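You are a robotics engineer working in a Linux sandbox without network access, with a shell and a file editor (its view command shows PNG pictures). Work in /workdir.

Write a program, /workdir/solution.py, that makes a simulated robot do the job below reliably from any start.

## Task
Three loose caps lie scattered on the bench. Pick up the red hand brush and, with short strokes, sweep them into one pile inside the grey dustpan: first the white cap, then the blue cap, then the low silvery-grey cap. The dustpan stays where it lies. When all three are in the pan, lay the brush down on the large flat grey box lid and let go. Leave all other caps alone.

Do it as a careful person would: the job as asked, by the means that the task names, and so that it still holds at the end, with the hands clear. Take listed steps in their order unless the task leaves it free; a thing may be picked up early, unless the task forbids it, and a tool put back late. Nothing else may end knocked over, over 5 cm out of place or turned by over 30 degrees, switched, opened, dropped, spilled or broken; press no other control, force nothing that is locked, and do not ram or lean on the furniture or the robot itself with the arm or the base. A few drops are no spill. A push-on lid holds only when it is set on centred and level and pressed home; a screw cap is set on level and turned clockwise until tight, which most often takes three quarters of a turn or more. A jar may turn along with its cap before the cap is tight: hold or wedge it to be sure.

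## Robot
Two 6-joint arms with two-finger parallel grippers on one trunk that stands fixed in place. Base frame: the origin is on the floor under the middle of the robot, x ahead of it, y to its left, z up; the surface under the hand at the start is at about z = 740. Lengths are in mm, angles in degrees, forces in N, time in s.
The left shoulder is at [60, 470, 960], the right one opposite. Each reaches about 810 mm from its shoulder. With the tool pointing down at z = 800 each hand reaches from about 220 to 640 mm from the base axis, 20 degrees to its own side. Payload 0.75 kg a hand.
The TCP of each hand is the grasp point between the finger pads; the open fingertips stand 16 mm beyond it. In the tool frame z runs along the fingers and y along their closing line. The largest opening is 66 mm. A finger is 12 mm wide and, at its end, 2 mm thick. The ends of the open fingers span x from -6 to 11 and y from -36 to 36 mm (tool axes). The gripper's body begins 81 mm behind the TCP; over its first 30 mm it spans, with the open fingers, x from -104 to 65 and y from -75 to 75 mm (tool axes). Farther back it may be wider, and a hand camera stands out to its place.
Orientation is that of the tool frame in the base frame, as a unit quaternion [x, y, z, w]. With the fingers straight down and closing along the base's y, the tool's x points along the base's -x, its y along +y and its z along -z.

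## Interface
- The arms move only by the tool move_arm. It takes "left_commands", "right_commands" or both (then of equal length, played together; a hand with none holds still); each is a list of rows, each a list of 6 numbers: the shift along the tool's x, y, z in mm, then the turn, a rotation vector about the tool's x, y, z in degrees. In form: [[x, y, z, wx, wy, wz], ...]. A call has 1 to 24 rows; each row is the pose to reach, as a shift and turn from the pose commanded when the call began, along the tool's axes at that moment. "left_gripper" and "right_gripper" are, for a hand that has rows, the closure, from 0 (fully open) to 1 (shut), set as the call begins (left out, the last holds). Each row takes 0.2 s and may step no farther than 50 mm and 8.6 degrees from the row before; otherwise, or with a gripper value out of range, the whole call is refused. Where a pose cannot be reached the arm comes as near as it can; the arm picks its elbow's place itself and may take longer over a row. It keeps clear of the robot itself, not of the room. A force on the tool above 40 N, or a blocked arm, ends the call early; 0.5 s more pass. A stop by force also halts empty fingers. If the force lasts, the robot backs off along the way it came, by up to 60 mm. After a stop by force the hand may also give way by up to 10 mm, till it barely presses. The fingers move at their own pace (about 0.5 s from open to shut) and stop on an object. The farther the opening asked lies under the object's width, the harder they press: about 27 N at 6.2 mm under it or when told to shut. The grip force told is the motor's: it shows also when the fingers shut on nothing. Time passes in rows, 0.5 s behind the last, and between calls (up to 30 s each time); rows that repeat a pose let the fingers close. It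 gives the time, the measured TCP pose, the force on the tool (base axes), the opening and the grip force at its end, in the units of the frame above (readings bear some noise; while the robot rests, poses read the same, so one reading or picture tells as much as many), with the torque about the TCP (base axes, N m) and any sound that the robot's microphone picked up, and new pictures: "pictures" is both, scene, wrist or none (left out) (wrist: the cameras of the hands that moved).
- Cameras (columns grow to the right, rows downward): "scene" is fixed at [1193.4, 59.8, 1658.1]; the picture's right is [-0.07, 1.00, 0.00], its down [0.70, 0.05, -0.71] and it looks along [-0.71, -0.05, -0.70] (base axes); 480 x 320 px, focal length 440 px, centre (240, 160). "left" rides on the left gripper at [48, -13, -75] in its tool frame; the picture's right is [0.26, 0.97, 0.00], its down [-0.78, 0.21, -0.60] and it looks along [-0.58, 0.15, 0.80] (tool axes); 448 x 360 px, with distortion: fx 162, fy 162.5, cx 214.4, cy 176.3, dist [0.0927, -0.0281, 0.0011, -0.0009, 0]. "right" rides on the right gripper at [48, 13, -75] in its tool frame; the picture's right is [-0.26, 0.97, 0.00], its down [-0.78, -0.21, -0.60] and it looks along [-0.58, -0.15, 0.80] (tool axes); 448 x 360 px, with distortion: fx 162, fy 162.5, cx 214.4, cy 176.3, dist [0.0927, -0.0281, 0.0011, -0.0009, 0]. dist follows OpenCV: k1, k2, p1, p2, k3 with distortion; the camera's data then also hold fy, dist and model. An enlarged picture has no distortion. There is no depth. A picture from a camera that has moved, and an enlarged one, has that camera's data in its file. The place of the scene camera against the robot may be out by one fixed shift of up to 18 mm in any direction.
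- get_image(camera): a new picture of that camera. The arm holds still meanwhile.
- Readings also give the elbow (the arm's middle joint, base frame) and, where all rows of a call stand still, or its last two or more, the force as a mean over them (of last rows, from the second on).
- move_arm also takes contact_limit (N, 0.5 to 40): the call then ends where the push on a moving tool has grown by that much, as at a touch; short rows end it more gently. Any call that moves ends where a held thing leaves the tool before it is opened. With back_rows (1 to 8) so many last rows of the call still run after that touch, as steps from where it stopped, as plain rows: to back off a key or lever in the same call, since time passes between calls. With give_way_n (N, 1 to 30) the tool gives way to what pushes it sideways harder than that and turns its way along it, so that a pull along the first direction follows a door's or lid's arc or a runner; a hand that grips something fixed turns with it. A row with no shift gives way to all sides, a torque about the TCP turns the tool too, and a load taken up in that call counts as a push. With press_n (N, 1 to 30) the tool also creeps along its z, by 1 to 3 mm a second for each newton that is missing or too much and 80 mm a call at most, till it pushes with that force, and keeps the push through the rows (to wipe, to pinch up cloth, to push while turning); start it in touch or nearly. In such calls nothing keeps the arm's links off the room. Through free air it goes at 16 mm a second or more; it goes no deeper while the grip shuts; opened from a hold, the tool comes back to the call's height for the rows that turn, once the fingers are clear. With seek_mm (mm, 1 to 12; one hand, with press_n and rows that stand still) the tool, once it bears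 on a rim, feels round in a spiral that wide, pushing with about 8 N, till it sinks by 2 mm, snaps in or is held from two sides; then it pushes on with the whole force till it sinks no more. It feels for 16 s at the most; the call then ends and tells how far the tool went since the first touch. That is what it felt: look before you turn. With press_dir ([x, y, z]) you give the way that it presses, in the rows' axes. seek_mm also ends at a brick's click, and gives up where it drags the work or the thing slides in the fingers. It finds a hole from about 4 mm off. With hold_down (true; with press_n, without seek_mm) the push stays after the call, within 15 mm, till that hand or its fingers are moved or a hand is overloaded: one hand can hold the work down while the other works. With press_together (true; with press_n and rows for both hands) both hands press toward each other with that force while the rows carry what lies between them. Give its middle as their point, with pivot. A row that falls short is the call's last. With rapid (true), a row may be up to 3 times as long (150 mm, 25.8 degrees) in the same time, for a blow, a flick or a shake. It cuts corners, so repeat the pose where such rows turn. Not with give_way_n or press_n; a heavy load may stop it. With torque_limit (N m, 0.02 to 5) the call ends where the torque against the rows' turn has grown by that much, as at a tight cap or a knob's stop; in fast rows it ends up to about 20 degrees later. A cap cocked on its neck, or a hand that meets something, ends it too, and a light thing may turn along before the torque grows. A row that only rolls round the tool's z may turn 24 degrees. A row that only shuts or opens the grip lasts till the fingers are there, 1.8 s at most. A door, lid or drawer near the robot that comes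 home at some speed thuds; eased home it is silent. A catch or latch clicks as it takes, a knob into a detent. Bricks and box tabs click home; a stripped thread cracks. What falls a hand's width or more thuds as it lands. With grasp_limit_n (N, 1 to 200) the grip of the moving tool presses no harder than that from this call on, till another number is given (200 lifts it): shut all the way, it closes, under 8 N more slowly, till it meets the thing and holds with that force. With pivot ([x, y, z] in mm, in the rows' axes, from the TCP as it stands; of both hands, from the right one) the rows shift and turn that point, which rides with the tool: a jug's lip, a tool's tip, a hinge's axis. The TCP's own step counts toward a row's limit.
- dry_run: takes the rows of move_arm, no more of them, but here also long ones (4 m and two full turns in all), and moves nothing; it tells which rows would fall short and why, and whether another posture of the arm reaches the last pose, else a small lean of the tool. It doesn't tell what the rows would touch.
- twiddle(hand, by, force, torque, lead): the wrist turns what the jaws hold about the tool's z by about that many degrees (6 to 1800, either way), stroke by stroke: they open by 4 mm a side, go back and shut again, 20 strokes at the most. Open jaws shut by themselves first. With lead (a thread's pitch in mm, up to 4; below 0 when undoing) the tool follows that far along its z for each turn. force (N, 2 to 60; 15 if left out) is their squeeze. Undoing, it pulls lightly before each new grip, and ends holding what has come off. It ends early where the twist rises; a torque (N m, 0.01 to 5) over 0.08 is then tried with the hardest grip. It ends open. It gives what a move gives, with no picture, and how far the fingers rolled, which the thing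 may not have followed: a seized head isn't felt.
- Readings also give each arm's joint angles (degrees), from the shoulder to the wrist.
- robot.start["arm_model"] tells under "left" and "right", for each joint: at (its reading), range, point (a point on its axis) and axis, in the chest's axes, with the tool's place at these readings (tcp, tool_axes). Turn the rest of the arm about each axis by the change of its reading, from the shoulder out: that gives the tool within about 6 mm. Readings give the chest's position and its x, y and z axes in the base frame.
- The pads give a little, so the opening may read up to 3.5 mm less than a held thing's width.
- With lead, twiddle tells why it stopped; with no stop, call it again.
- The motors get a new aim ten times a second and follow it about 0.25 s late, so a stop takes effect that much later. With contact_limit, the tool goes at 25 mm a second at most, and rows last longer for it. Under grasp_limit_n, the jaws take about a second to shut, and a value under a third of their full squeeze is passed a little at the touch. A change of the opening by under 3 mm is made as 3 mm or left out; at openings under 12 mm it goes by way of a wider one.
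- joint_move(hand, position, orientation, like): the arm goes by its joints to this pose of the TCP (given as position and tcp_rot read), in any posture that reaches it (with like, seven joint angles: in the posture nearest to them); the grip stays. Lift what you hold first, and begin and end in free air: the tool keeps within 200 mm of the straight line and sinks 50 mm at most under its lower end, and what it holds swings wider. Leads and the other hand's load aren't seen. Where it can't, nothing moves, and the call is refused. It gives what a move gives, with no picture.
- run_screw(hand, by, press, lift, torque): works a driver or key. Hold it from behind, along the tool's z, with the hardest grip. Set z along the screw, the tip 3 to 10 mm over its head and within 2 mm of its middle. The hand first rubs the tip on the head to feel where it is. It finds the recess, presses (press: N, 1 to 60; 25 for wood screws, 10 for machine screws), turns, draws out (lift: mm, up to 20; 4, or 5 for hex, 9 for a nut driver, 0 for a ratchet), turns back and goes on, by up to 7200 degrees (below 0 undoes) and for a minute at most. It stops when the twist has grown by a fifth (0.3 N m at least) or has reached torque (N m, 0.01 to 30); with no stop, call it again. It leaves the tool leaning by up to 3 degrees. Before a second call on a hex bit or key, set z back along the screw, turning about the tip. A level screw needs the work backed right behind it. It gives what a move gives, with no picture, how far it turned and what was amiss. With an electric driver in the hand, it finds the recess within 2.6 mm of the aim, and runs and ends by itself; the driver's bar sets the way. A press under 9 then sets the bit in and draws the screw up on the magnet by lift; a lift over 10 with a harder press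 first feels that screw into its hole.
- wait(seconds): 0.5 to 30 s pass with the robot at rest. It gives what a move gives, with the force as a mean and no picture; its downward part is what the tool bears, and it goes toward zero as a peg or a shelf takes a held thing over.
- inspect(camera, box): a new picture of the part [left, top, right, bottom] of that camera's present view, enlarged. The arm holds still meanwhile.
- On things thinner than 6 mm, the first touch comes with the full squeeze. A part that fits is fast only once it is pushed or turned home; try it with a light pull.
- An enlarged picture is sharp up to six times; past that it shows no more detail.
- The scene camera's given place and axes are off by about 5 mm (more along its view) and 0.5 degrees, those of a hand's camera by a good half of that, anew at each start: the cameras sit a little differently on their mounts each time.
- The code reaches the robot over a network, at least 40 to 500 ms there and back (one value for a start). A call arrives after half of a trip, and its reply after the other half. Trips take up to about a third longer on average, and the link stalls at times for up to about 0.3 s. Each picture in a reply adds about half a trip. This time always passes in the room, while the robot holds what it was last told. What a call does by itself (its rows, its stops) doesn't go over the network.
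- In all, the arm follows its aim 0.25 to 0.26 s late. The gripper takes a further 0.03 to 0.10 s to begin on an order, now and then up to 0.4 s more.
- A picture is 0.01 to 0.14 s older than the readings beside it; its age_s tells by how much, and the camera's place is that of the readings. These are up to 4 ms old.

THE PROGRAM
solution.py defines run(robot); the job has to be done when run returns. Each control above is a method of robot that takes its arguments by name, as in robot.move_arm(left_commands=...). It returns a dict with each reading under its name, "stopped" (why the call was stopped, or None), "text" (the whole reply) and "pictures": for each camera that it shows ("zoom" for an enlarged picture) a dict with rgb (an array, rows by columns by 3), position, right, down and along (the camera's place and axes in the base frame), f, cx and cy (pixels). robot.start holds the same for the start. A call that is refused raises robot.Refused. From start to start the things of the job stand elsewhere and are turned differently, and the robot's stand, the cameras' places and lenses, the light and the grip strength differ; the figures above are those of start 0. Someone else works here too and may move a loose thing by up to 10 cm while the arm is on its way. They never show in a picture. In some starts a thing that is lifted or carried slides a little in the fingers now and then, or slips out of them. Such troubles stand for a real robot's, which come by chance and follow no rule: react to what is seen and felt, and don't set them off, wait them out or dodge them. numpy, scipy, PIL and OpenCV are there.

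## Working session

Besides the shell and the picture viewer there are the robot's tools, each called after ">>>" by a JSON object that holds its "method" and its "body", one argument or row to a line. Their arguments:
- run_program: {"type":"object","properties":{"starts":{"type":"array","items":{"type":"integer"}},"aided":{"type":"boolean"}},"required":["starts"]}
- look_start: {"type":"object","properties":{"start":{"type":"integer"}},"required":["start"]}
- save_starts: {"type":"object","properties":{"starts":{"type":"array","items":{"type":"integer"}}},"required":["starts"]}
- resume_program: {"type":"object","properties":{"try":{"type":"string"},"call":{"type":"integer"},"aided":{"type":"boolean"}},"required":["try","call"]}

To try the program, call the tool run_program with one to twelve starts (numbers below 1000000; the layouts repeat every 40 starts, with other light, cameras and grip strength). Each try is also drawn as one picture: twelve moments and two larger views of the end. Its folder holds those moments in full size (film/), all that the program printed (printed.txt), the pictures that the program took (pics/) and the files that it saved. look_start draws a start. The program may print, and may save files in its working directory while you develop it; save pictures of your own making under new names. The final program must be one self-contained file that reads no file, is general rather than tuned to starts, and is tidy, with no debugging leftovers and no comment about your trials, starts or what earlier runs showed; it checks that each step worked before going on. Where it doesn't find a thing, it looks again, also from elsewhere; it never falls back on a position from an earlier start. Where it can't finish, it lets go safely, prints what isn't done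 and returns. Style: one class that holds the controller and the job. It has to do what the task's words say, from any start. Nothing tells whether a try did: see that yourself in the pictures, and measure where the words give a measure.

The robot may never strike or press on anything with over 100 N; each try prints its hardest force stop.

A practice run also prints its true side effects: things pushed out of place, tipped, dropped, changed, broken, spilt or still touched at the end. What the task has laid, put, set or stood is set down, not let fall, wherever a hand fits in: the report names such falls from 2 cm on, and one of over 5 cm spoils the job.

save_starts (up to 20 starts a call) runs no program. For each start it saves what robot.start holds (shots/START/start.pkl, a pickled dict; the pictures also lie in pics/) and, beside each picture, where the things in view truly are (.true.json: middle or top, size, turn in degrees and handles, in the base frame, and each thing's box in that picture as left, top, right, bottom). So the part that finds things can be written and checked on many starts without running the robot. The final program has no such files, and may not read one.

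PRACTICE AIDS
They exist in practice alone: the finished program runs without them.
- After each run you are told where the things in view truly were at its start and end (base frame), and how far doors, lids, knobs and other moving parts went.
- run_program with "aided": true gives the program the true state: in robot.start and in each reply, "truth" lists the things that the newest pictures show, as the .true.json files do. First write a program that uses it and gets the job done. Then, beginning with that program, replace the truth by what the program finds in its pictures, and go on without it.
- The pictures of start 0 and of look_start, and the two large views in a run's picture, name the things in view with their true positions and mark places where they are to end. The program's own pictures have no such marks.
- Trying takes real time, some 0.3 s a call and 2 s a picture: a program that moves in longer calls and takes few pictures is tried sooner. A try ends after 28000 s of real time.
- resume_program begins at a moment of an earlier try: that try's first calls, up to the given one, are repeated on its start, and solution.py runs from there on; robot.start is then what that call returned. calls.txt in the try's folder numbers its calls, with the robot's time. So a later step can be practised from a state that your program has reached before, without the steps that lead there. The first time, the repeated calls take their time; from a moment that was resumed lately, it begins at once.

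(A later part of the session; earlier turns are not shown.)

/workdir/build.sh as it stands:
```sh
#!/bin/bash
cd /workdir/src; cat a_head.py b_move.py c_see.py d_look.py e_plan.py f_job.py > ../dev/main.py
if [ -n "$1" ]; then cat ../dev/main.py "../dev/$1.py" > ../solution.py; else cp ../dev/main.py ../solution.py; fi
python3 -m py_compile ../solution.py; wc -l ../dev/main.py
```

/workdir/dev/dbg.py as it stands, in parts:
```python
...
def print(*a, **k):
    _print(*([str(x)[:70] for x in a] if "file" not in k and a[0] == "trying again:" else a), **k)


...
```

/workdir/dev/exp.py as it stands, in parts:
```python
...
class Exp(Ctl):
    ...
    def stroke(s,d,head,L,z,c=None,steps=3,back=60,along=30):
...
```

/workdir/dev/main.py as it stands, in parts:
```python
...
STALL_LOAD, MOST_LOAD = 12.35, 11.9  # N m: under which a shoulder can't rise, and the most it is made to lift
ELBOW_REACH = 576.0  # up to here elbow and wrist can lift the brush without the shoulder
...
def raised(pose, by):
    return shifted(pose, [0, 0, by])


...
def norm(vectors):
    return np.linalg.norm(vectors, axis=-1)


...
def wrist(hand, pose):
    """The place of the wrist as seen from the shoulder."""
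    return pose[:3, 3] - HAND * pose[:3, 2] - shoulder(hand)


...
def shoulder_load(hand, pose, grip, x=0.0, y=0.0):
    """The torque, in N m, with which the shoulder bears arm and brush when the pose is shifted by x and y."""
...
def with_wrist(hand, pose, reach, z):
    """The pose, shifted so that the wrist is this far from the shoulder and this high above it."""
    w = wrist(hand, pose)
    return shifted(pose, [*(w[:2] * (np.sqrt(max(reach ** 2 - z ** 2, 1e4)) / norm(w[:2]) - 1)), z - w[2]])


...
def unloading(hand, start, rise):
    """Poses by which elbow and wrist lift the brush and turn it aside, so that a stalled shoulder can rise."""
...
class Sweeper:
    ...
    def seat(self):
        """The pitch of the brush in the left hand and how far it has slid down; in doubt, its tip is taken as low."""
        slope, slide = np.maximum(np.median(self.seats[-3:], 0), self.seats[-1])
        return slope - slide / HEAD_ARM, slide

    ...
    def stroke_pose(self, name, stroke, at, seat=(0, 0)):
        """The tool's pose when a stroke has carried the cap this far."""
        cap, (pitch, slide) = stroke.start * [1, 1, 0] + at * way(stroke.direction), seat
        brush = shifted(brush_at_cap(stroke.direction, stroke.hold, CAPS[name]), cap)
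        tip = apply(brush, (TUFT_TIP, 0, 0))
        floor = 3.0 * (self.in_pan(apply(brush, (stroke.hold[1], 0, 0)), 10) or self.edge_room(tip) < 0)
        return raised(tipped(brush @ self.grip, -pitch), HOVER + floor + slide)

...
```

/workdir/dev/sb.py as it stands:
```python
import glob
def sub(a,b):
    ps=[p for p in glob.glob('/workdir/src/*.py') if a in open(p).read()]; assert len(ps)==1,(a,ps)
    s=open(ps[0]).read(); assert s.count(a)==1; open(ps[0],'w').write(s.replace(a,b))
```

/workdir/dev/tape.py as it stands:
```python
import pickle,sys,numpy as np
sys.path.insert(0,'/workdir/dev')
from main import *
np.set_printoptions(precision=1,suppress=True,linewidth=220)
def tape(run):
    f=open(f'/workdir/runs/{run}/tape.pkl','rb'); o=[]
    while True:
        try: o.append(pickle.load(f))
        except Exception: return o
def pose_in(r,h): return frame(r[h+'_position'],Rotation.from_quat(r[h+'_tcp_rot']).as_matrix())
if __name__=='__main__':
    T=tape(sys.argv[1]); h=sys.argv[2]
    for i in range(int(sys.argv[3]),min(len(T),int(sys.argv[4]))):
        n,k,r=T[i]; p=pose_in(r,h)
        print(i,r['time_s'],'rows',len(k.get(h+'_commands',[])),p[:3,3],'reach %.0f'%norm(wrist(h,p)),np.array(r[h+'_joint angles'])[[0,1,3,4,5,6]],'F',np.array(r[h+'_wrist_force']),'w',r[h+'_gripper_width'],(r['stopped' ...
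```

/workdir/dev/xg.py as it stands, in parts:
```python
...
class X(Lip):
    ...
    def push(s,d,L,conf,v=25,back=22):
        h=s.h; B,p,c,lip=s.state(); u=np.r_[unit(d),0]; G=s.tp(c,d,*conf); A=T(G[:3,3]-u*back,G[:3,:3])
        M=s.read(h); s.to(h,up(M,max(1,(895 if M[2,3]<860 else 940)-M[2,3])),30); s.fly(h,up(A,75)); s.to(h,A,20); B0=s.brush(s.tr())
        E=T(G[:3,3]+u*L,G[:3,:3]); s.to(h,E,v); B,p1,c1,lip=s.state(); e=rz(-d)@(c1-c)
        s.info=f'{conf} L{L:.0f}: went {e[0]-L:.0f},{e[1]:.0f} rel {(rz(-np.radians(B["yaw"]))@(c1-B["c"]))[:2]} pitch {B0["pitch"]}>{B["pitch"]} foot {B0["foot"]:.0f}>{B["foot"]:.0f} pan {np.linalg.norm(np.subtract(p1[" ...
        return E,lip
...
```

```bash
cd /workdir/dev && cp -r ../src ../src_083 && cat > ed.py <<'E'
from sb import sub
sub('''        first = unloading(hand, start, rise) if heavy and norm(wrist(hand, start)) < ELBOW_REACH + 14 else []
''','''        first = unloading(hand, start, rise) if heavy else []
''')
sub('''        heavy = self.holder == hand and shoulder_load(hand, start, self.grip) > MOST_LOAD + 0.1
''','''        most = MOST_LOAD + 0.1 if norm(wrist(hand, start)) < ELBOW_REACH + 10 else STALL_LOAD - 0.1
        heavy = self.holder == hand and shoulder_load(hand, start, self.grip) > most
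''')
sub('''        back = self.stroke_pose(name, stroke, length - 10 * (not stroke.drags), self.seat())
''','''        back = raised(self.stroke_pose(name, stroke, length - 10 * (not stroke.drags), self.seat()), 4)
        if shoulder_load(hand, back, self.grip) > STALL_LOAD - 0.1:  # back off without raising the shoulder
            back = with_wrist(hand, back, norm(wrist(hand, push[-1])), wrist(hand, push[-1])[2])
''')
sub('''push + [push[-1], raised(back, 4)]}, touching=True)''','''push + [push[-1], back]}, touching=True)''')
sub('''                step()
            except InterruptedError as mishap:''','''                step()
                mishaps = max(0, mishaps - 1)
            except InterruptedError as mishap:''')
E
PYTHONPATH=. python3 ed.py && cd .. && ./build.sh dbg && cd dev && python3 tape.py 083_start724 left 136 152 | cut -c1-170; python3 tape.py 083_start764 left 116 121 | cut -c1-170;  python3 tape.py 083_start637 left 101 113 | cut -c1-170; grep -n "next_stroke" ../runs/083_start637/log.txt | cut -c1-150 | sed -n 8,26p
```

```text
1813 ../dev/main.py
136 520.0 rows 15 [626.5 174.9 821.3] reach 539 [27.  48.4 65.4  3.  36.1  0.4] F [ 24.7 -12.1 -10.5] w 21.4 
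137 524.6 rows 18 [669.2 337.4 904.2] reach 510 [11.4 35.  76.6  5.7 30.2 -3.3] F [ 4.9 -1.6  4.6] w 21.4 
138 528.1 rows 6 [639.5 156.3 929.6] reach 577 [27.7 47.  46.5  2.6 56.7  1. ] F [-28.9  15.1  -6.4] w 21.4 
139 533.3 rows 18 [716.2 263.6 817.4] reach 592 [ 14.9  63.8  35.7  11.3  52.  -15. ] F [-9.9  2.1 -1.3] w 21.4 stopped in row 18 
140 536.1 rows 24 [705.5 266.6 827. ] reach 594 [ 14.9  63.1  34.1  10.6  58.1 -13.8] F [ 7.  -3.5  1.1] w 21.4 stopped in row 10 
141 539.5 rows 24 [698.1 269.2 898.4] reach 595 [ 14.8  57.   32.3   9.8  65.8 -12.5] F [-11.5   3.5   0. ] w 21.4 stopped in row 12 
142 543.3 rows 24 [675.8 275.8 991.4] reach 598 [ 14.8  48.9  30.1   9.2  75.6 -11.2] F [ 0.  -0.9  2. ] w 21.4 stopped in row 14 
143 548.5 rows 21 [673.3 482.4 937.1] reach 555 [-2.  38.7 58.6  3.  58.6  0.2] F [-3.3  1.2  1.7] w 21.4 
144 552.2 rows 8 [707.5 219.6 909. ] reach 597 [19.4 57.6 31.4  7.  58.1 18.5] F [-35.5  12.5  -5.4] w 21.4 
145 555.8 rows 20 [722.8 239.5 799.7] reach 591 [17.3 65.7 36.7  9.5 44.1 14.1] F [-21.3   8.5   0.2] w 21.4 stopped in row 12 
146 558.6 rows 24 [715.2 239.6 807.5] reach 593 [17.6 65.5 34.5  8.2 49.7 15.6] F [-13.    4.   -0.3] w 21.4 stopped in row 9 (
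147 561.2 rows 24 [707.9 241.9 812.7] reach 594 [17.5 65.1 33.3  7.9 54.  16.2] F [-18.9   5.4  -0.3] w 21.4 stopped in row 8 (
148 563.7 rows 24 [702.3 244.8 818.6] reach 596 [17.4 64.9 31.9  7.6 57.9 16.4] F [ 2.5 -0.7  0.2] w 21.4 stopped in row 8 (
149 566.5 rows 24 [694.1 248.  827.3] reach 598 [17.4 64.8 29.8  7.4 63.2 16.7] F [ 0.8 -0.1  1.6] w 21.4 stopped in row 9 (
150 568.9 rows 24 [688.3 250.7 832.3] reach 598 [17.3 64.2 29.4  7.  66.1 17.1] F [-6.5  1.5  0.2] w 21.4 stopped in row 7 (
151 574.9 rows 24 [ 608.4  276.4 1087.4] reach 599 [17.2 38.9 28.1  6.5 92.3 19.3] F [18.6 -5.6  0.8] w 21.4 
116 393.8 rows 19 [550.6 438.9 938.6] reach 479 [ 11.5  21.5  86.9 -22.5  62.3  70.2] F [21.  -5.1 -5.9] w 21.5 
117 396.7 rows 7 [696.8 325.2 958.7] reach 592 [ 7.7 49.8 36.  18.1 69.3 35. ] F [-35.2   3.1  -8.5] w 21.5 
118 399.7 rows 24 [711.2 334.5 851.9] reach 589 [ 6.3 58.9 38.6 21.5 60.3 29.3] F [-36.6   3.3  -2. ] w 21.5 stopped in row 12 
119 405.2 rows 24 [733.3 481.4 892.6] reach 591 [  6.2  57.1  36.9 -28.8  61.5  99.1] F [  8.9  -0.8 -10.1] w 21.5 
120 410.7 rows 24 [ 621.1  493.4 1022.3] reach 518 [  6.3  22.6  73.7 -29.9  58.8 101.2] F [20.8 -2.7  1.4] w 21.5 
101 334.3 rows 22 [666.  221.6 913.3] reach 534 [ 20.   39.7  67.8  14.3  32.  -17.6] F [-23.2   7.9  -0.9] w 21.5 
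102 337.1 rows 7 [573.   28.4 931.6] reach 583 [41.9 49.6 42.5 -4.8 54.5 13.7] F [-27.   23.3  -6.9] w 21.5 
103 340.6 rows 19 [605.9  57.3 817.8] reach 576 [37.7 58.5 47.  -2.9 41.6  9.9] F [-7.4  5.1 -0.7] w 21.5 stopped in row 14 
104 346.4 rows 24 [486.6 -31.6 877.7] reach 585 [ 37.7  58.7  41.9  49.   64.7 -82. ] F [ 6.8 -5.7 -1. ] w 21.5 
105 351.8 rows 24 [404.3  39.  986. ] reach 518 [ 36.7  29.7  73.4  48.3  69.1 -87. ] F [ 21.3 -15.7  -2.5] w 21.5 
106 356.0 rows 18 [566.7 309.  941.6] reach 488 [ 22.6  23.3  83.9 -16.8  52.9  46.9] F [20.5 -8.5 -2.7] w 21.5 
107 358.7 rows 9 [ 418.5   96.3 1003.1] reach 590 [ 54.3  43.3  37.4 -22.6 108.  107.9] F [-18.2  26.9 -12.1] w 21.5 
108 362.7 rows 15 [533.7 113.9 904.7] reach 562 [ 48.4  46.4  55.2 -38.3  72.6  89.1] F [-18.4  20.   -1. ] w 21.5 
109 366.2 rows 10 [597.5  58.6 935.4] reach 589 [38.1 51.5 37.6 -2.5 59.2  9.5] F [-29.6  23.4  -8.8] w 21.5 
110 369.1 rows 15 [620.5  71.2 817.4] reach 583 [35.7 60.4 42.9 -1.3 44.7  6.7] F [-2.7  2.6  0.9] w 21.5 stopped in row 11 
111 374.6 rows 24 [465.4 -12.3 924.6] reach 586 [ 35.7  55.7  40.6  52.7  77.2 -87.8] F [  4.   -2.7 -10.6] w 21.5 
112 380.0 rows 24 [509.6  81.3 978.3] reach 510 [ 31.7  28.1  76.4  40.1  47.5 -60.9] F [ 20.6 -11.9  -3.6] w 21.5 
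62:[64 221s] next_stroke white at [-80.8  99.2] dir 105 turn -120 L 80.0 hold [  1. 120.  25. -28.]  price 9.2
68:[69 234s] next_stroke white at [-123.3   32.8] dir -135 turn 0 L 85.0 hold [ -1.  92.   3. -14.]  price 6.5
73:[72 244s] next_stroke white at [-37.4  36.3] dir -143 turn -7 L 120.0 hold [-1. 92.  3.  0.] MOUNT gap 9 price 5.0
80:[80 257s] next_stroke white at [-26.7  29.8] dir -128 turn 7 L 45.0 hold [-1. 60.  3.  0.] MOUNT gap -2 price 5.8
85:[84 268s] next_stroke white at [-10.4  33.9] dir -158 turn -22 L 90.0 hold [ -1.  92.   3. -14.]  price 3.6
90:[87 278s] next_stroke white at [72.1  2.3] dir -135 turn 0 L 70.0 hold [-1. 60.  3. 14.]  price 1.6
95:[90 287s] next_stroke white at [145.   -1.8] stays
99:[91 291s] next_stroke blue at [457.4 116.2] dir -1 turn 135 L 115.0 hold [ 1. 60.  6.  0.]  price 49.8
104:[94 304s] next_stroke blue at [379.  197.4] dir 29 turn 165 L 120.0 hold [  1. 116.  14.   0.]  price 47.1
109:[97 317s] next_stroke blue at [266.6 232.4] dir 44 turn -180 L 115.0 hold [ 1. 60.  6.  0.]  price 45.4
114:[101 334s] next_stroke blue at [154.2 230.4] dir 59 turn -165 L 120.0 hold [ 1. 60.  6.  0.]  price 40.5
124:[108 363s] next_stroke blue at [117.7 226.2] dir 59 turn -165 L 80.0 hold [ 1. 60.  6.  0.]  price 40.6
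135:[117 390s] next_stroke blue at [ 96.7 220. ] dir 59 turn -165 L 60.0 hold [ 1. 60.  6.  0.]  price 40.1
140:[122 410s] next_stroke blue at [ 37.6 200. ] dir 74 turn -150 L 45.0 hold [  1.  60.   3. -28.]  price 34.0
145:[127 431s] next_stroke blue at [ -0.5 179.3] dir 82 turn -142 L 120.0 hold [  1. 128.  18.   0.]  price 26.0
150:[130 441s] next_stroke blue at [-94.3  93.3] dir 97 turn -128 L 60.0 hold [  1. 120.  25. -28.]  price 9.9
155:[133 450s] next_stroke blue at [-132.6   44.2] dir -136 turn 0 L 90.0 hold [ -1. 116.   3. -14.]  price 7.2
160:[136 460s] next_stroke blue at [-43.   46.7] dir -136 turn 0 L 65.0 hold [-1. 92.  3.  0.] MOUNT gap 14 price 5.1
165:[140 470s] next_stroke blue at [-5.3 49.3] dir -143 turn -7 L 120.0 hold [-1. 92.  3.  0.]  price 2.2
```

>>> {"method": "run_program", "body": {
  "starts": [724,804,844,677,717,672]
}}

```text
start 724: the program ran to its end; ended at 1003 s after 267 calls; force stops 4, the hardest at 40 N; side effects: none; picture: runs/084_start724/film.png
truly, at the start (base frame, mm): hand brush middle [379.0, -182.0, 779.0], turned 100.0 degrees; ribbed cap middle [526.0, -41.0, 753.0], turned 153.0 degrees; dustpan middle [572.0, 293.0, 772.0], turned 62.0 degrees; ribbed cap middle [400.0, 10.0, 753.0], turned -90.0 degrees; short-shot cap middle [264.0, 94.0, 748.0], turned 130.0 degrees; packing box lid middle [567.0, -292.0, 749.0], turned 87.0 degrees
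truly, at the end (base frame, mm): hand brush middle [564.0, -286.0, 797.0], turned 103.0 degrees; ribbed cap middle [578.0, 313.0, 757.0], turned 123.0 degrees; dustpan middle [563.0, 283.0, 772.0], turned 59.0 degrees; ribbed cap middle [635.0, 312.0, 757.0], turned -129.0 degrees; short-shot cap middle [611.0, 364.0, 753.0], turned 8.0 degrees; packing box lid middle [567.0, -292.0, 749.0], turned 87.0 degrees; marker pen middle [490.0, -650.0, 749.0], turned -70.0 degrees; sponge middle [590.0, -640.0, 756.0]
truly, parts that move: mould cleaner spray button slides from 0 (shut) to 3 (open) mm: -0 at the start, -0 to -0 on the way, -0 at the end; mould release spray button slides from 0 (shut) to 3 (open) mm: -0 at the start, -0 to -0 on the way, -0 at the end; power off button slides from 0 (shut) to 3 (open) mm: -0 at the start, -0 to -0 on the way, -0 at the end; power on button slides from 0 (shut) to 3 (open) mm: -0 at the start, -0 to -0 on the way, -0 at the end
trying again: stopped in row 23 (left hand): the force on the tool passed its limit 
trying again: stopped in row 12 (left hand): the force on the tool passed its limit 
trying again: stopped in row 12 (left hand): the force on the tool passed its limit 
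trying again: stopped in row 12 (left hand): the force on the tool passed its limit 
calls 267 swept 3 laid True wall 731

start 804: the program ran to its end; ended at 2055 s after 794 calls; force stops 0; side effects: dustpan was pushed out of place; picture: runs/084_start804/film.png
truly, at the start (base frame, mm): hand brush middle [379.0, -182.0, 779.0], turned 100.0 degrees; ribbed cap middle [526.0, -41.0, 753.0], turned 153.0 degrees; dustpan middle [573.0, 293.0, 772.0], turned 62.0 degrees; ribbed cap middle [400.0, 10.0, 753.0], turned -90.0 degrees; short-shot cap middle [264.0, 94.0, 748.0], turned 130.0 degrees; packing box lid middle [567.0, -292.0, 749.0], turned 87.0 degrees
truly, at the end (base frame, mm): hand brush middle [565.0, -285.0, 797.0], turned 102.0 degrees; ribbed cap middle [498.0, 277.0, 757.0], turned 149.0 degrees; dustpan middle [499.0, 258.0, 772.0], turned 76.0 degrees; ribbed cap middle [536.0, 321.0, 757.0], turned -104.0 degrees; short-shot cap middle [472.0, 331.0, 752.0], turned 116.0 degrees; packing box lid middle [567.0, -292.0, 749.0], turned 87.0 degrees; marker pen middle [490.0, -650.0, 749.0], turned -70.0 degrees; sponge middle [590.0, -640.0, 756.0]
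truly, parts that move: right bench drawer slides from 0 (shut) to 360 (open) mm: 0 at the start, 0 to 0 on the way, 0 at the end; mould cleaner spray button slides from 0 (shut) to 3 (open) mm: -0 at the start, -0 to -0 on the way, -0 at the end; rust guard spray button slides from 0 (shut) to 3 (open) mm: -0 at the start, -0 to -0 on the way, -0 at the end; power off button slides from 0 (shut) to 3 (open) mm: -0 at the start, -0 to -0 on the way, -0 at the end
trying again: the brush isn't where it was
calls 794 swept 3 laid True wall 1394

start 844: the program ran to its end; ended at 1360 s after 592 calls; force stops 0; side effects: none; picture: runs/084_start844/film.png
truly, at the start (base frame, mm): hand brush middle [379.0, -182.0, 779.0], turned 100.0 degrees; ribbed cap middle [526.0, -41.0, 753.0], turned 153.0 degrees; dustpan middle [572.0, 293.0, 772.0], turned 62.0 degrees; ribbed cap middle [400.0, 10.0, 753.0], turned -90.0 degrees; short-shot cap middle [264.0, 94.0, 748.0], turned 130.0 degrees; packing box lid middle [567.0, -292.0, 749.0], turned 87.0 degrees
truly, at the end (base frame, mm): hand brush middle [564.0, -282.0, 797.0], turned 103.0 degrees; ribbed cap middle [586.0, 322.0, 757.0], turned 114.0 degrees; dustpan middle [572.0, 293.0, 772.0], turned 62.0 degrees; ribbed cap middle [642.0, 336.0, 757.0], turned -89.0 degrees; short-shot cap middle [606.0, 380.0, 753.0], turned 129.0 degrees; packing box lid middle [567.0, -292.0, 749.0], turned 87.0 degrees; marker pen middle [490.0, -650.0, 749.0], turned -70.0 degrees; sponge middle [590.0, -640.0, 756.0]
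truly, parts that move: mould cleaner spray button slides from 0 (shut) to 3 (open) mm: -0 at the start, -0 to -0 on the way, -0 at the end; mould release spray button slides from 0 (shut) to 3 (open) mm: -0 at the start, -0 to -0 on the way, -0 at the end; rust guard spray button slides from 0 (shut) to 3 (open) mm: -0 at the start, -0 to -0 on the way, -0 at the end
calls 592 swept 3 laid True wall 1002

start 677: the program ran to its end; ended at 1242 s after 478 calls; force stops 0; side effects: none; picture: runs/084_start677/film.png
truly, at the start (base frame, mm): hand brush middle [289.0, -409.0, 779.0], turned 80.0 degrees; ribbed cap middle [619.0, -124.0, 753.0], turned -173.0 degrees; dustpan middle [526.0, 182.0, 772.0], turned 44.0 degrees; ribbed cap middle [402.0, -101.0, 753.0], turned -125.0 degrees; short-shot cap middle [263.0, -11.0, 748.0], turned -112.0 degrees; packing box lid middle [548.0, -408.0, 749.0], turned -90.0 degrees
truly, at the end (base frame, mm): hand brush middle [546.0, -405.0, 797.0], turned 104.0 degrees; ribbed cap middle [546.0, 202.0, 757.0], turned -157.0 degrees; dustpan middle [522.0, 179.0, 772.0], turned 43.0 degrees; ribbed cap middle [605.0, 186.0, 757.0], turned -93.0 degrees; short-shot cap middle [588.0, 241.0, 753.0], turned -111.0 degrees; packing box lid middle [548.0, -408.0, 749.0], turned -90.0 degrees; marker pen middle [490.0, -750.0, 749.0], turned -70.0 degrees
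truly, parts that move: mould cleaner spray button slides from 0 (shut) to 3 (open) mm: -0 at the start, -0 to -0 on the way, -0 at the end; rust guard spray button slides from 0 (shut) to 3 (open) mm: -0 at the start, -0 to -0 on the way, -0 at the end
calls 478 swept 3 laid True wall 985

start 717: the program ran to its end; ended at 1067 s after 353 calls; force stops 0; side effects: none; picture: runs/084_start717/film.png
truly, at the start (base frame, mm): hand brush middle [289.0, -409.0, 779.0], turned 80.0 degrees; ribbed cap middle [619.0, -124.0, 753.0], turned -173.0 degrees; dustpan middle [526.0, 182.0, 772.0], turned 44.0 degrees; ribbed cap middle [402.0, -101.0, 753.0], turned -125.0 degrees; short-shot cap middle [263.0, -11.0, 748.0], turned -112.0 degrees; packing box lid middle [548.0, -408.0, 749.0], turned -90.0 degrees
truly, at the end (base frame, mm): hand brush middle [398.0, -86.0, 779.0], turned -16.0 degrees; ribbed cap middle [533.0, 194.0, 757.0], turned -168.0 degrees; dustpan middle [522.0, 179.0, 772.0], turned 43.0 degrees; ribbed cap middle [590.0, 195.0, 757.0], turned -100.0 degrees; packing box lid middle [548.0, -408.0, 749.0], turned -90.0 degrees
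truly, parts that move: mould cleaner spray button slides from 0 (shut) to 3 (open) mm: -0 at the start, -0 to -0 on the way, -0 at the end; right bench drawer slides from 0 (shut) to 360 (open) mm: 0 at the start, 0 to 0 on the way, 0 at the end; left bench drawer slides from 0 (shut) to 360 (open) mm: 0 at the start, 0 to 0 on the way, 0 at the end
trying again: the brush left the hand
trying again: a pose was out of reach
trying again: the brush left the hand
stopping: the grey cap isn't to be seen; not done: the grey cap isn't in the pan, the brush isn't on the lid
calls 353 swept 2 laid False wall 853

start 672: the program ran to its end; ended at 706 s after 257 calls; force stops 0; side effects: box lid was pushed out of place; picture: runs/084_start672/film.png
truly, at the start (base frame, mm): hand brush middle [350.0, -178.0, 770.0], turned -116.0 degrees; ribbed cap middle [575.0, -25.0, 753.0], turned -38.0 degrees; dustpan middle [442.0, 395.0, 772.0], turned -16.0 degrees; ribbed cap middle [359.0, 72.0, 753.0], turned -126.0 degrees; short-shot cap middle [229.0, 154.0, 748.0], turned -159.0 degrees; packing box lid middle [540.0, -240.0, 749.0], turned -90.0 degrees
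truly, at the end (base frame, mm): hand brush middle [501.0, -311.0, 797.0], turned 105.0 degrees; ribbed cap middle [465.0, 392.0, 757.0], turned -31.0 degrees; dustpan middle [442.0, 395.0, 772.0], turned -16.0 degrees; ribbed cap middle [521.0, 396.0, 757.0], turned -87.0 degrees; short-shot cap middle [515.0, 337.0, 753.0], turned -129.0 degrees; packing box lid middle [509.0, -317.0, 749.0], turned -91.0 degrees; marker pen middle [440.0, -600.0, 749.0], turned -70.0 degrees; sponge middle [540.0, -590.0, 756.0]
truly, parts that move: mould release spray button slides from 0 (shut) to 3 (open) mm: -0 at the start, -0 to -0 on the way, -0 at the end; mould cleaner spray button slides from 0 (shut) to 3 (open) mm: -0 at the start, -0 to -0 on the way, -0 at the end; rust guard spray button slides from 0 (shut) to 3 (open) mm: -0 at the start, -0 to -0 on the way, -0 at the end
trying again: the brush left the hand
calls 257 swept 3 laid True wall 520
```

```bash
cd /workdir && cat runs/084_start672/log.txt | cut -c1-170 | head -70; echo ......; tail -32 runs/084_start672/log.txt | cut -c1-170
```

```text
[7 19s] search_brush True brush[ 343 -181]/-118/r180/z70
[7 19s] survey 
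   brush[ 343 -182]/-118/r180/z70
   pan[608 347]/164
   lid[ 538 -241]/90
   bench[200 549]/-0
   white[572 -26]
   blue[358  71]
   grey[237 154]
   offs [-0.2 -0.1 -0.1  1.6  0.4  0.6 -0.5 -0.1 -0.   1.4  0.3 -3.8]
[9 37s] look right {'pan': None, 'bench': None, 'lid': True}
[9 37s] check_brush right True brush[ 345 -180]/-117/r180/z70
[21 69s] look right {'pan': None, 'bench': None, 'lid': True}
[22 71s] look right {'pan': None, 'bench': None, 'lid': True}
[22 71s] search_brush True brush[ 337 -172]/89/r0/z0
[22 71s] find_brush brush[ 337 -172]/89/r0/z0
[23 78s] look right {'pan': None, 'bench': None, 'lid': True}
[23 78s] check_brush right True brush[ 337 -173]/89/r0/z0
[27 87s] take right w 35.4 seat 0/0
[37 104s] put brush[380 -60]/-15/r0/z0
[39 114s] look left {'pan': None, 'bench': True, 'lid': True}
[39 114s] check_brush left True brush[377 -63]/-14/r0/z-1
[46 129s] settle 1/0
[46 129s] take left w 21.6 seat 1/0
[47 132s] look left {'pan': None, 'bench': None, 'lid': None}
[47 132s] track_caps ['white']
[47 132s] find_cap white[572 -26] pan[607 347]/164 door 886 age 6 seat 1/0 w 21.6
[48 137s] look left {'pan': True, 'bench': None, 'lid': None}
[48 137s] find_pan pan[607 345]/164
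[49 140s] look left {'pan': None, 'bench': None, 'lid': True}
[49 140s] track_caps ['white']
[49 140s] find_cap white[572 -27] pan[607 345]/164 door 885 age 1 seat 4/4 w 21.6
[49 140s] next_stroke white at [-69.5 367.1] dir 66 turn -98 L 100.0 hold [ 1. 92.  3.  0.]  price 13.8
[51 149s] sweep_stroke 
[52 152s] look left {'pan': None, 'bench': None, 'lid': None}
[52 152s] track_caps ['white']
[52 152s] find_cap white[616  60] pan[607 345]/164 door 885 age 2 seat 3/6 w 21.6 OFF along -2 side -6
[52 152s] next_stroke white at [-88.  270.6] dir 74 turn -90 L 120.0 hold [ 1. 60.  3.  0.]  price 12.3
[54 158s] sweep_stroke 
[55 161s] look left {'pan': True, 'bench': None, 'lid': None}
[55 161s] track_caps ['white']
[55 161s] find_cap white[651 176] pan[607 345]/164 door 885 age 0 seat 6/8 w 21.6 OFF along 0 side -1
[55 161s] next_stroke white at [-89.2 150.6] dir 89 turn -75 L 120.0 hold [ 1. 25.  3.  0.]  price 10.4
[57 169s] sweep_stroke 
[58 172s] look left {'pan': True, 'bench': None, 'lid': None}
[58 172s] track_caps ['white']
[58 172s] find_cap white[651 297] pan[607 345]/164 door 885 age 0 seat 5/8 w 21.6 OFF along 2 side 2
[58 172s] next_stroke white at [-55.4  33.3] dir 126 turn -38 L 20.0 hold [  1.  25.   3. -14.]  price 8.5
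[60 178s] sweep_stroke 
[61 181s] look left {'pan': True, 'bench': None, 'lid': None}
[61 181s] track_caps ['white']
[61 181s] find_cap white[643 311] pan[608 345]/164 door 885 age 0 seat 3/8 w 21.6 OFF along -4 side -1
[61 181s] next_stroke white at [-43.5  22.7] dir 134 turn -30 L 70.0 hold [  1.  60.   3. -14.] MOUNT gap 17 price 8.3
[64 187s] sweep_stroke 
[65 190s] look left {'pan': True, 'bench': None, 'lid': None}
[65 190s] track_caps ['white']
[65 190s] find_cap white[628 336] pan[608 345]/164 door 885 age 0 seat 5/8 w 21.6 OFF along -7 side -7
[65 190s] next_stroke white at [-22.3   3.3] dir 141 turn -22 L 90.0 hold [  1.  60.   3. -14.] MOUNT gap -7 price 8.2
[68 196s] sweep_stroke 
[69 198s] look left {'pan': True, 'bench': None, 'lid': None}
[69 198s] track_caps ['white']
[69 198s] find_cap white[626 338] pan[608 345]/164 door 885 age 0 seat 5/8 w 21.6 OFF along -6 side -1
[69 198s] next_stroke white at [-18.7   1.7] dir 164 turn 0 L 90.0 hold [  1.  60.   3. -28.]  price 3.8
[71 205s] sweep_stroke 
[72 208s] look left {'pan': True, 'bench': None, 'lid': None}
[72 208s] track_caps ['white']
[72 208s] find_cap white[550 362] pan[608 345]/164 door 885 age 0 seat 4/8 w 21.6 OFF along -10 side -1
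[72 208s] next_stroke white at [60.9  0.4] dir 156 turn -7 L 85.0 hold [ 1. 60.  3.  0.]  price 1.9
[74 214s] sweep_stroke 
[75 217s] look left {'pan': True, 'bench': None, 'lid': None}
......
[208 581s] next_stroke grey at [-51.2  25.5] dir -166 turn 30 L 70.0 hold [ -1.  92.   3. -14.] MOUNT gap 26 price 9.6
[211 592s] sweep_stroke 
[212 595s] look left {'pan': True, 'bench': None, 'lid': None}
[212 595s] track_caps ['grey']
[212 595s] find_cap grey[640 309] pan[611 345]/164 door 896 age 0 seat -1/-2 w 21.3 OFF along 2 side -3
[212 595s] next_stroke grey at [-37.9  26.5] dir -166 turn 30 L 55.0 hold [ -1.  92.   3. -14.] MOUNT gap 10 price 9.6
[215 602s] sweep_stroke 
[216 605s] look left {'pan': True, 'bench': None, 'lid': None}
[216 605s] track_caps ['grey']
[216 605s] find_cap grey[611 280] pan[610 345]/164 door 897 age 0 seat -5/-2 w 21.3 OFF along 6 side 22
[218 607s] settle -2/-4
[218 607s] next_stroke grey at [-18.6  62.4] dir 149 turn -15 L 110.0 hold [ -1. 120.  25. -28.]  price 4.0
[220 617s] sweep_stroke 
[221 620s] look left {'pan': True, 'bench': None, 'lid': None}
[221 620s] track_caps ['blue']
[222 623s] look left {'pan': True, 'bench': None, 'lid': None}
[222 623s] track_caps ['white', 'blue', 'grey']
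[222 623s] find_cap grey[520 332] pan[612 346]/164 door 897 age 0 seat -1/-2 w 21.3 OFF along -5 side 2
[222 623s] next_stroke grey at [84.7 39.1] stays
[233 645s] put brush[400   0]/-30/r0/z0
[235 652s] look right {'pan': None, 'bench': None, 'lid': True}
[235 652s] find_lid lid[ 507 -319]/89
[236 659s] look right {'pan': True, 'bench': True, 'lid': None}
[236 659s] check_brush right True brush[399   1]/-33/r0/z-0
[243 673s] take right w 35.4 seat 0/0
[253 692s] put brush[ 507 -319]/104/r0/z18
[254 695s] look right {'pan': True, 'bench': None, 'lid': True}
[255 698s] look right {'pan': None, 'bench': None, 'lid': True}
[255 698s] search_brush True brush[ 500 -315]/104/r0/z17
[255 698s] find_brush brush[ 500 -315]/104/r0/z17
[256 703s] look right {'pan': True, 'bench': None, 'lid': True}
[256 703s] find_lid lid[ 507 -319]/89
```

View /workdir/runs/084_start672/film.png

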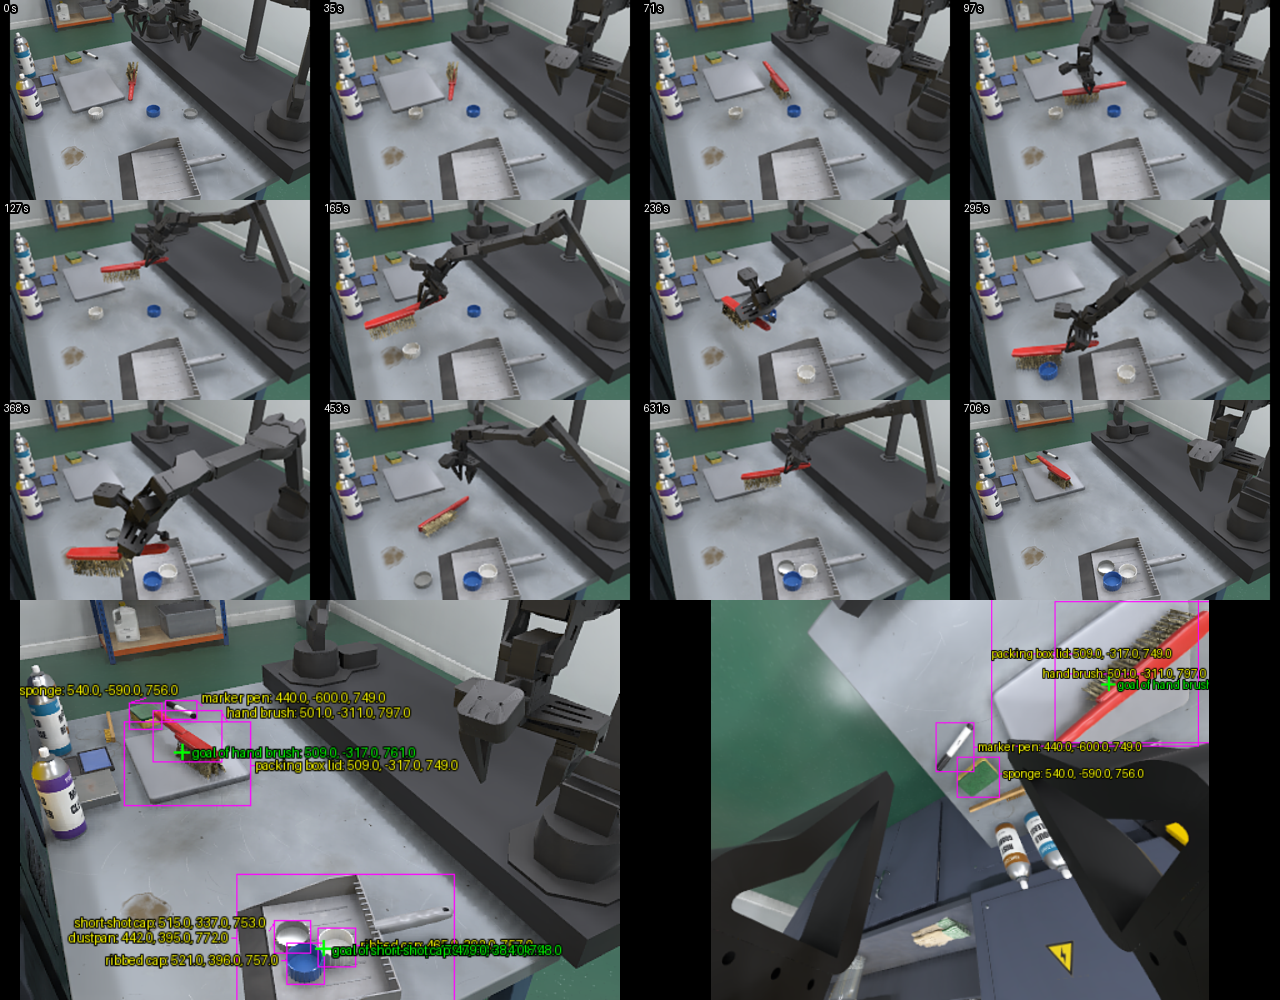

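```bash
cd /workdir && ls runs/084_start672/film; python3 - <<'E'
import cv2,glob,numpy as np
fs=sorted(glob.glob('runs/084_start672/film/*'))
ims=[cv2.imread(f) for f in fs]
print([i.shape for i in ims])
ims=[cv2.resize(i[:int(i.shape[0]*.7),:int(i.shape[1]*.6)],(400,300)) for i in ims[:12]]
cv2.imwrite('pics/z.png',np.vstack([np.hstack(ims[k:k+4]) for k in (0,4,8)]))
E
grep -v "track_caps\|sweep_stroke $\|next_stroke\|look left" runs/084_start672/log.txt | cut -c1-150 | sed -n 28,80p
```

```text
00_0s.png
01_35s.png
02_71s.png
03_97s.png
04_127s.png
05_165s.png
06_236s.png
07_295s.png
08_368s.png
09_453s.png
10_631s.png
11_706s.png
[(400, 640, 3), (400, 640, 3), (400, 640, 3), (400, 640, 3), (400, 640, 3), (400, 640, 3), (400, 640, 3), (400, 640, 3), (400, 640, 3), (400, 640, 3), (400, 640, 3), (400, 640, 3)]
[55 161s] find_cap white[651 176] pan[607 345]/164 door 885 age 0 seat 6/8 w 21.6 OFF along 0 side -1
[58 172s] find_cap white[651 297] pan[607 345]/164 door 885 age 0 seat 5/8 w 21.6 OFF along 2 side 2
[61 181s] find_cap white[643 311] pan[608 345]/164 door 885 age 0 seat 3/8 w 21.6 OFF along -4 side -1
[65 190s] find_cap white[628 336] pan[608 345]/164 door 885 age 0 seat 5/8 w 21.6 OFF along -7 side -7
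[69 198s] find_cap white[626 338] pan[608 345]/164 door 885 age 0 seat 5/8 w 21.6 OFF along -6 side -1
[72 208s] find_cap white[550 362] pan[608 345]/164 door 885 age 0 seat 4/8 w 21.6 OFF along -10 side -1
[75 217s] find_cap white[472 392] pan[609 346]/164 door 885 age 0 seat 3/8 w 21.6 OFF along -1 side 4
[76 222s] find_cap blue[348  72] pan[609 346]/164 door 885 age 1 seat 2/8 w 21.6
[79 236s] find_cap blue[454  41] pan[609 346]/164 door 885 age 2 seat 2/8 w 21.6 OFF along -5 side -1
[82 245s] find_cap blue[566  67] pan[609 346]/164 door 886 age 3 seat 5/8 w 21.6 OFF along -5 side -1
[85 257s] find_cap blue[636 151] pan[609 343]/164 door 887 age 0 seat 4/10 w 21.6 OFF along -11 side -3
[96 273s] put brush[680 260]/0/r0/z0
[97 276s] check_brush left True brush[690 257]/-1/r0/z0
[103 286s] settle -1/-4
[103 286s] take left w 21.3 seat -1/-4
[106 298s] find_cap blue[683 258] pan[609 344]/164 door 893 age 0 seat -1/-0 w 21.6 OFF along -3 side 0
[109 308s] find_cap blue[647 327] pan[610 344]/164 door 893 age 0 seat -1/-0 w 21.6 OFF along -1 side -1
[113 318s] find_cap blue[633 357] pan[610 344]/164 door 893 age 0 seat -2/2 w 21.6 OFF along -0 side -14
[116 329s] find_cap blue[525 393] pan[611 344]/164 door 893 age 0 seat -3/0 w 21.6 OFF along -7 side -4
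[117 335s] find_cap grey[236 162] pan[611 344]/164 door 893 age 1 seat -3/0 w 21.6
[120 348s] find_cap grey[348 135] pan[611 344]/164 door 894 age 2 seat -3/0 w 21.6 OFF along -4 side 6
[123 357s] find_cap grey[464 120] pan[611 344]/164 door 894 age 3 seat 0/0 w 21.6 OFF along -3 side 3
[126 368s] find_cap grey[556 128] pan[611 343]/164 door 895 age 0 seat 3/4 w 21.6 OFF along -2 side -1
[129 380s] find_cap grey[638 174] pan[611 343]/164 door 896 age 0 seat 5/6 w 21.6 OFF along -7 side -0
[132 391s] find_cap grey[677 267] pan[611 343]/164 door 897 age 0 seat 5/6 w 21.6 OFF along -9 side 2
[135 401s] find_cap grey[655 305] pan[612 344]/164 door 898 age 0 seat 7/12 w 21.6 OFF along -6 side 1
[145 416s] put brush[400  60]/45/r0/z0
[146 420s] check_brush left True brush[401  58]/46/r0/z-2
[152 431s] settle 3/2
[152 431s] take left w 21.6 seat 3/2
   STOPPED 153 stopped in row 12 (left hand): the held thing left
[153 435s] sweep_stroke raised the brush left the hand
[155 442s] search_brush True brush[446  86]/21/r90/z18
[155 442s] find_brush brush[446  86]/21/r90/z18
[157 449s] check_brush left True brush[443  87]/22/r90/z19
[170 486s] search_brush True brush[389  28]/-74/r-90/z17
[170 486s] find_brush brush[389  28]/-74/r-90/z17
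[172 492s] check_brush left True brush[387  28]/-74/r-90/z17
[184 521s] search_brush True brush[463  48]/-74/r180/z70
[184 521s] find_brush brush[463  48]/-74/r180/z70
[186 526s] check_brush left True brush[462  48]/-74/r180/z70
[200 561s] search_brush True brush[468  82]/30/r0/z-1
[200 561s] find_brush brush[468  82]/30/r0/z-1
[201 566s] check_brush left True brush[469  82]/30/r0/z-2
[207 578s] settle -1/-2
[207 578s] take left w 21.3 seat -1/-2
[208 581s] find_cap grey[653 309] pan[611 348]/164 door 895 age 0 seat -1/-2 w 21.3
[212 595s] find_cap grey[640 309] pan[611 345]/164 door 896 age 0 seat -1/-2 w 21.3 OFF along 2 side -3
[216 605s] find_cap grey[611 280] pan[610 345]/164 door 897 age 0 seat -5/-2 w 21.3 OFF along 6 side 22
[218 607s] settle -2/-4
[222 623s] find_cap grey[520 332] pan[612 346]/164 door 897 age 0 seat -1/-2 w 21.3 OFF along -5 side 2
[233 645s] put brush[400   0]/-30/r0/z0
[235 652s] look right {'pan': None, 'bench': None, 'lid': True}
```

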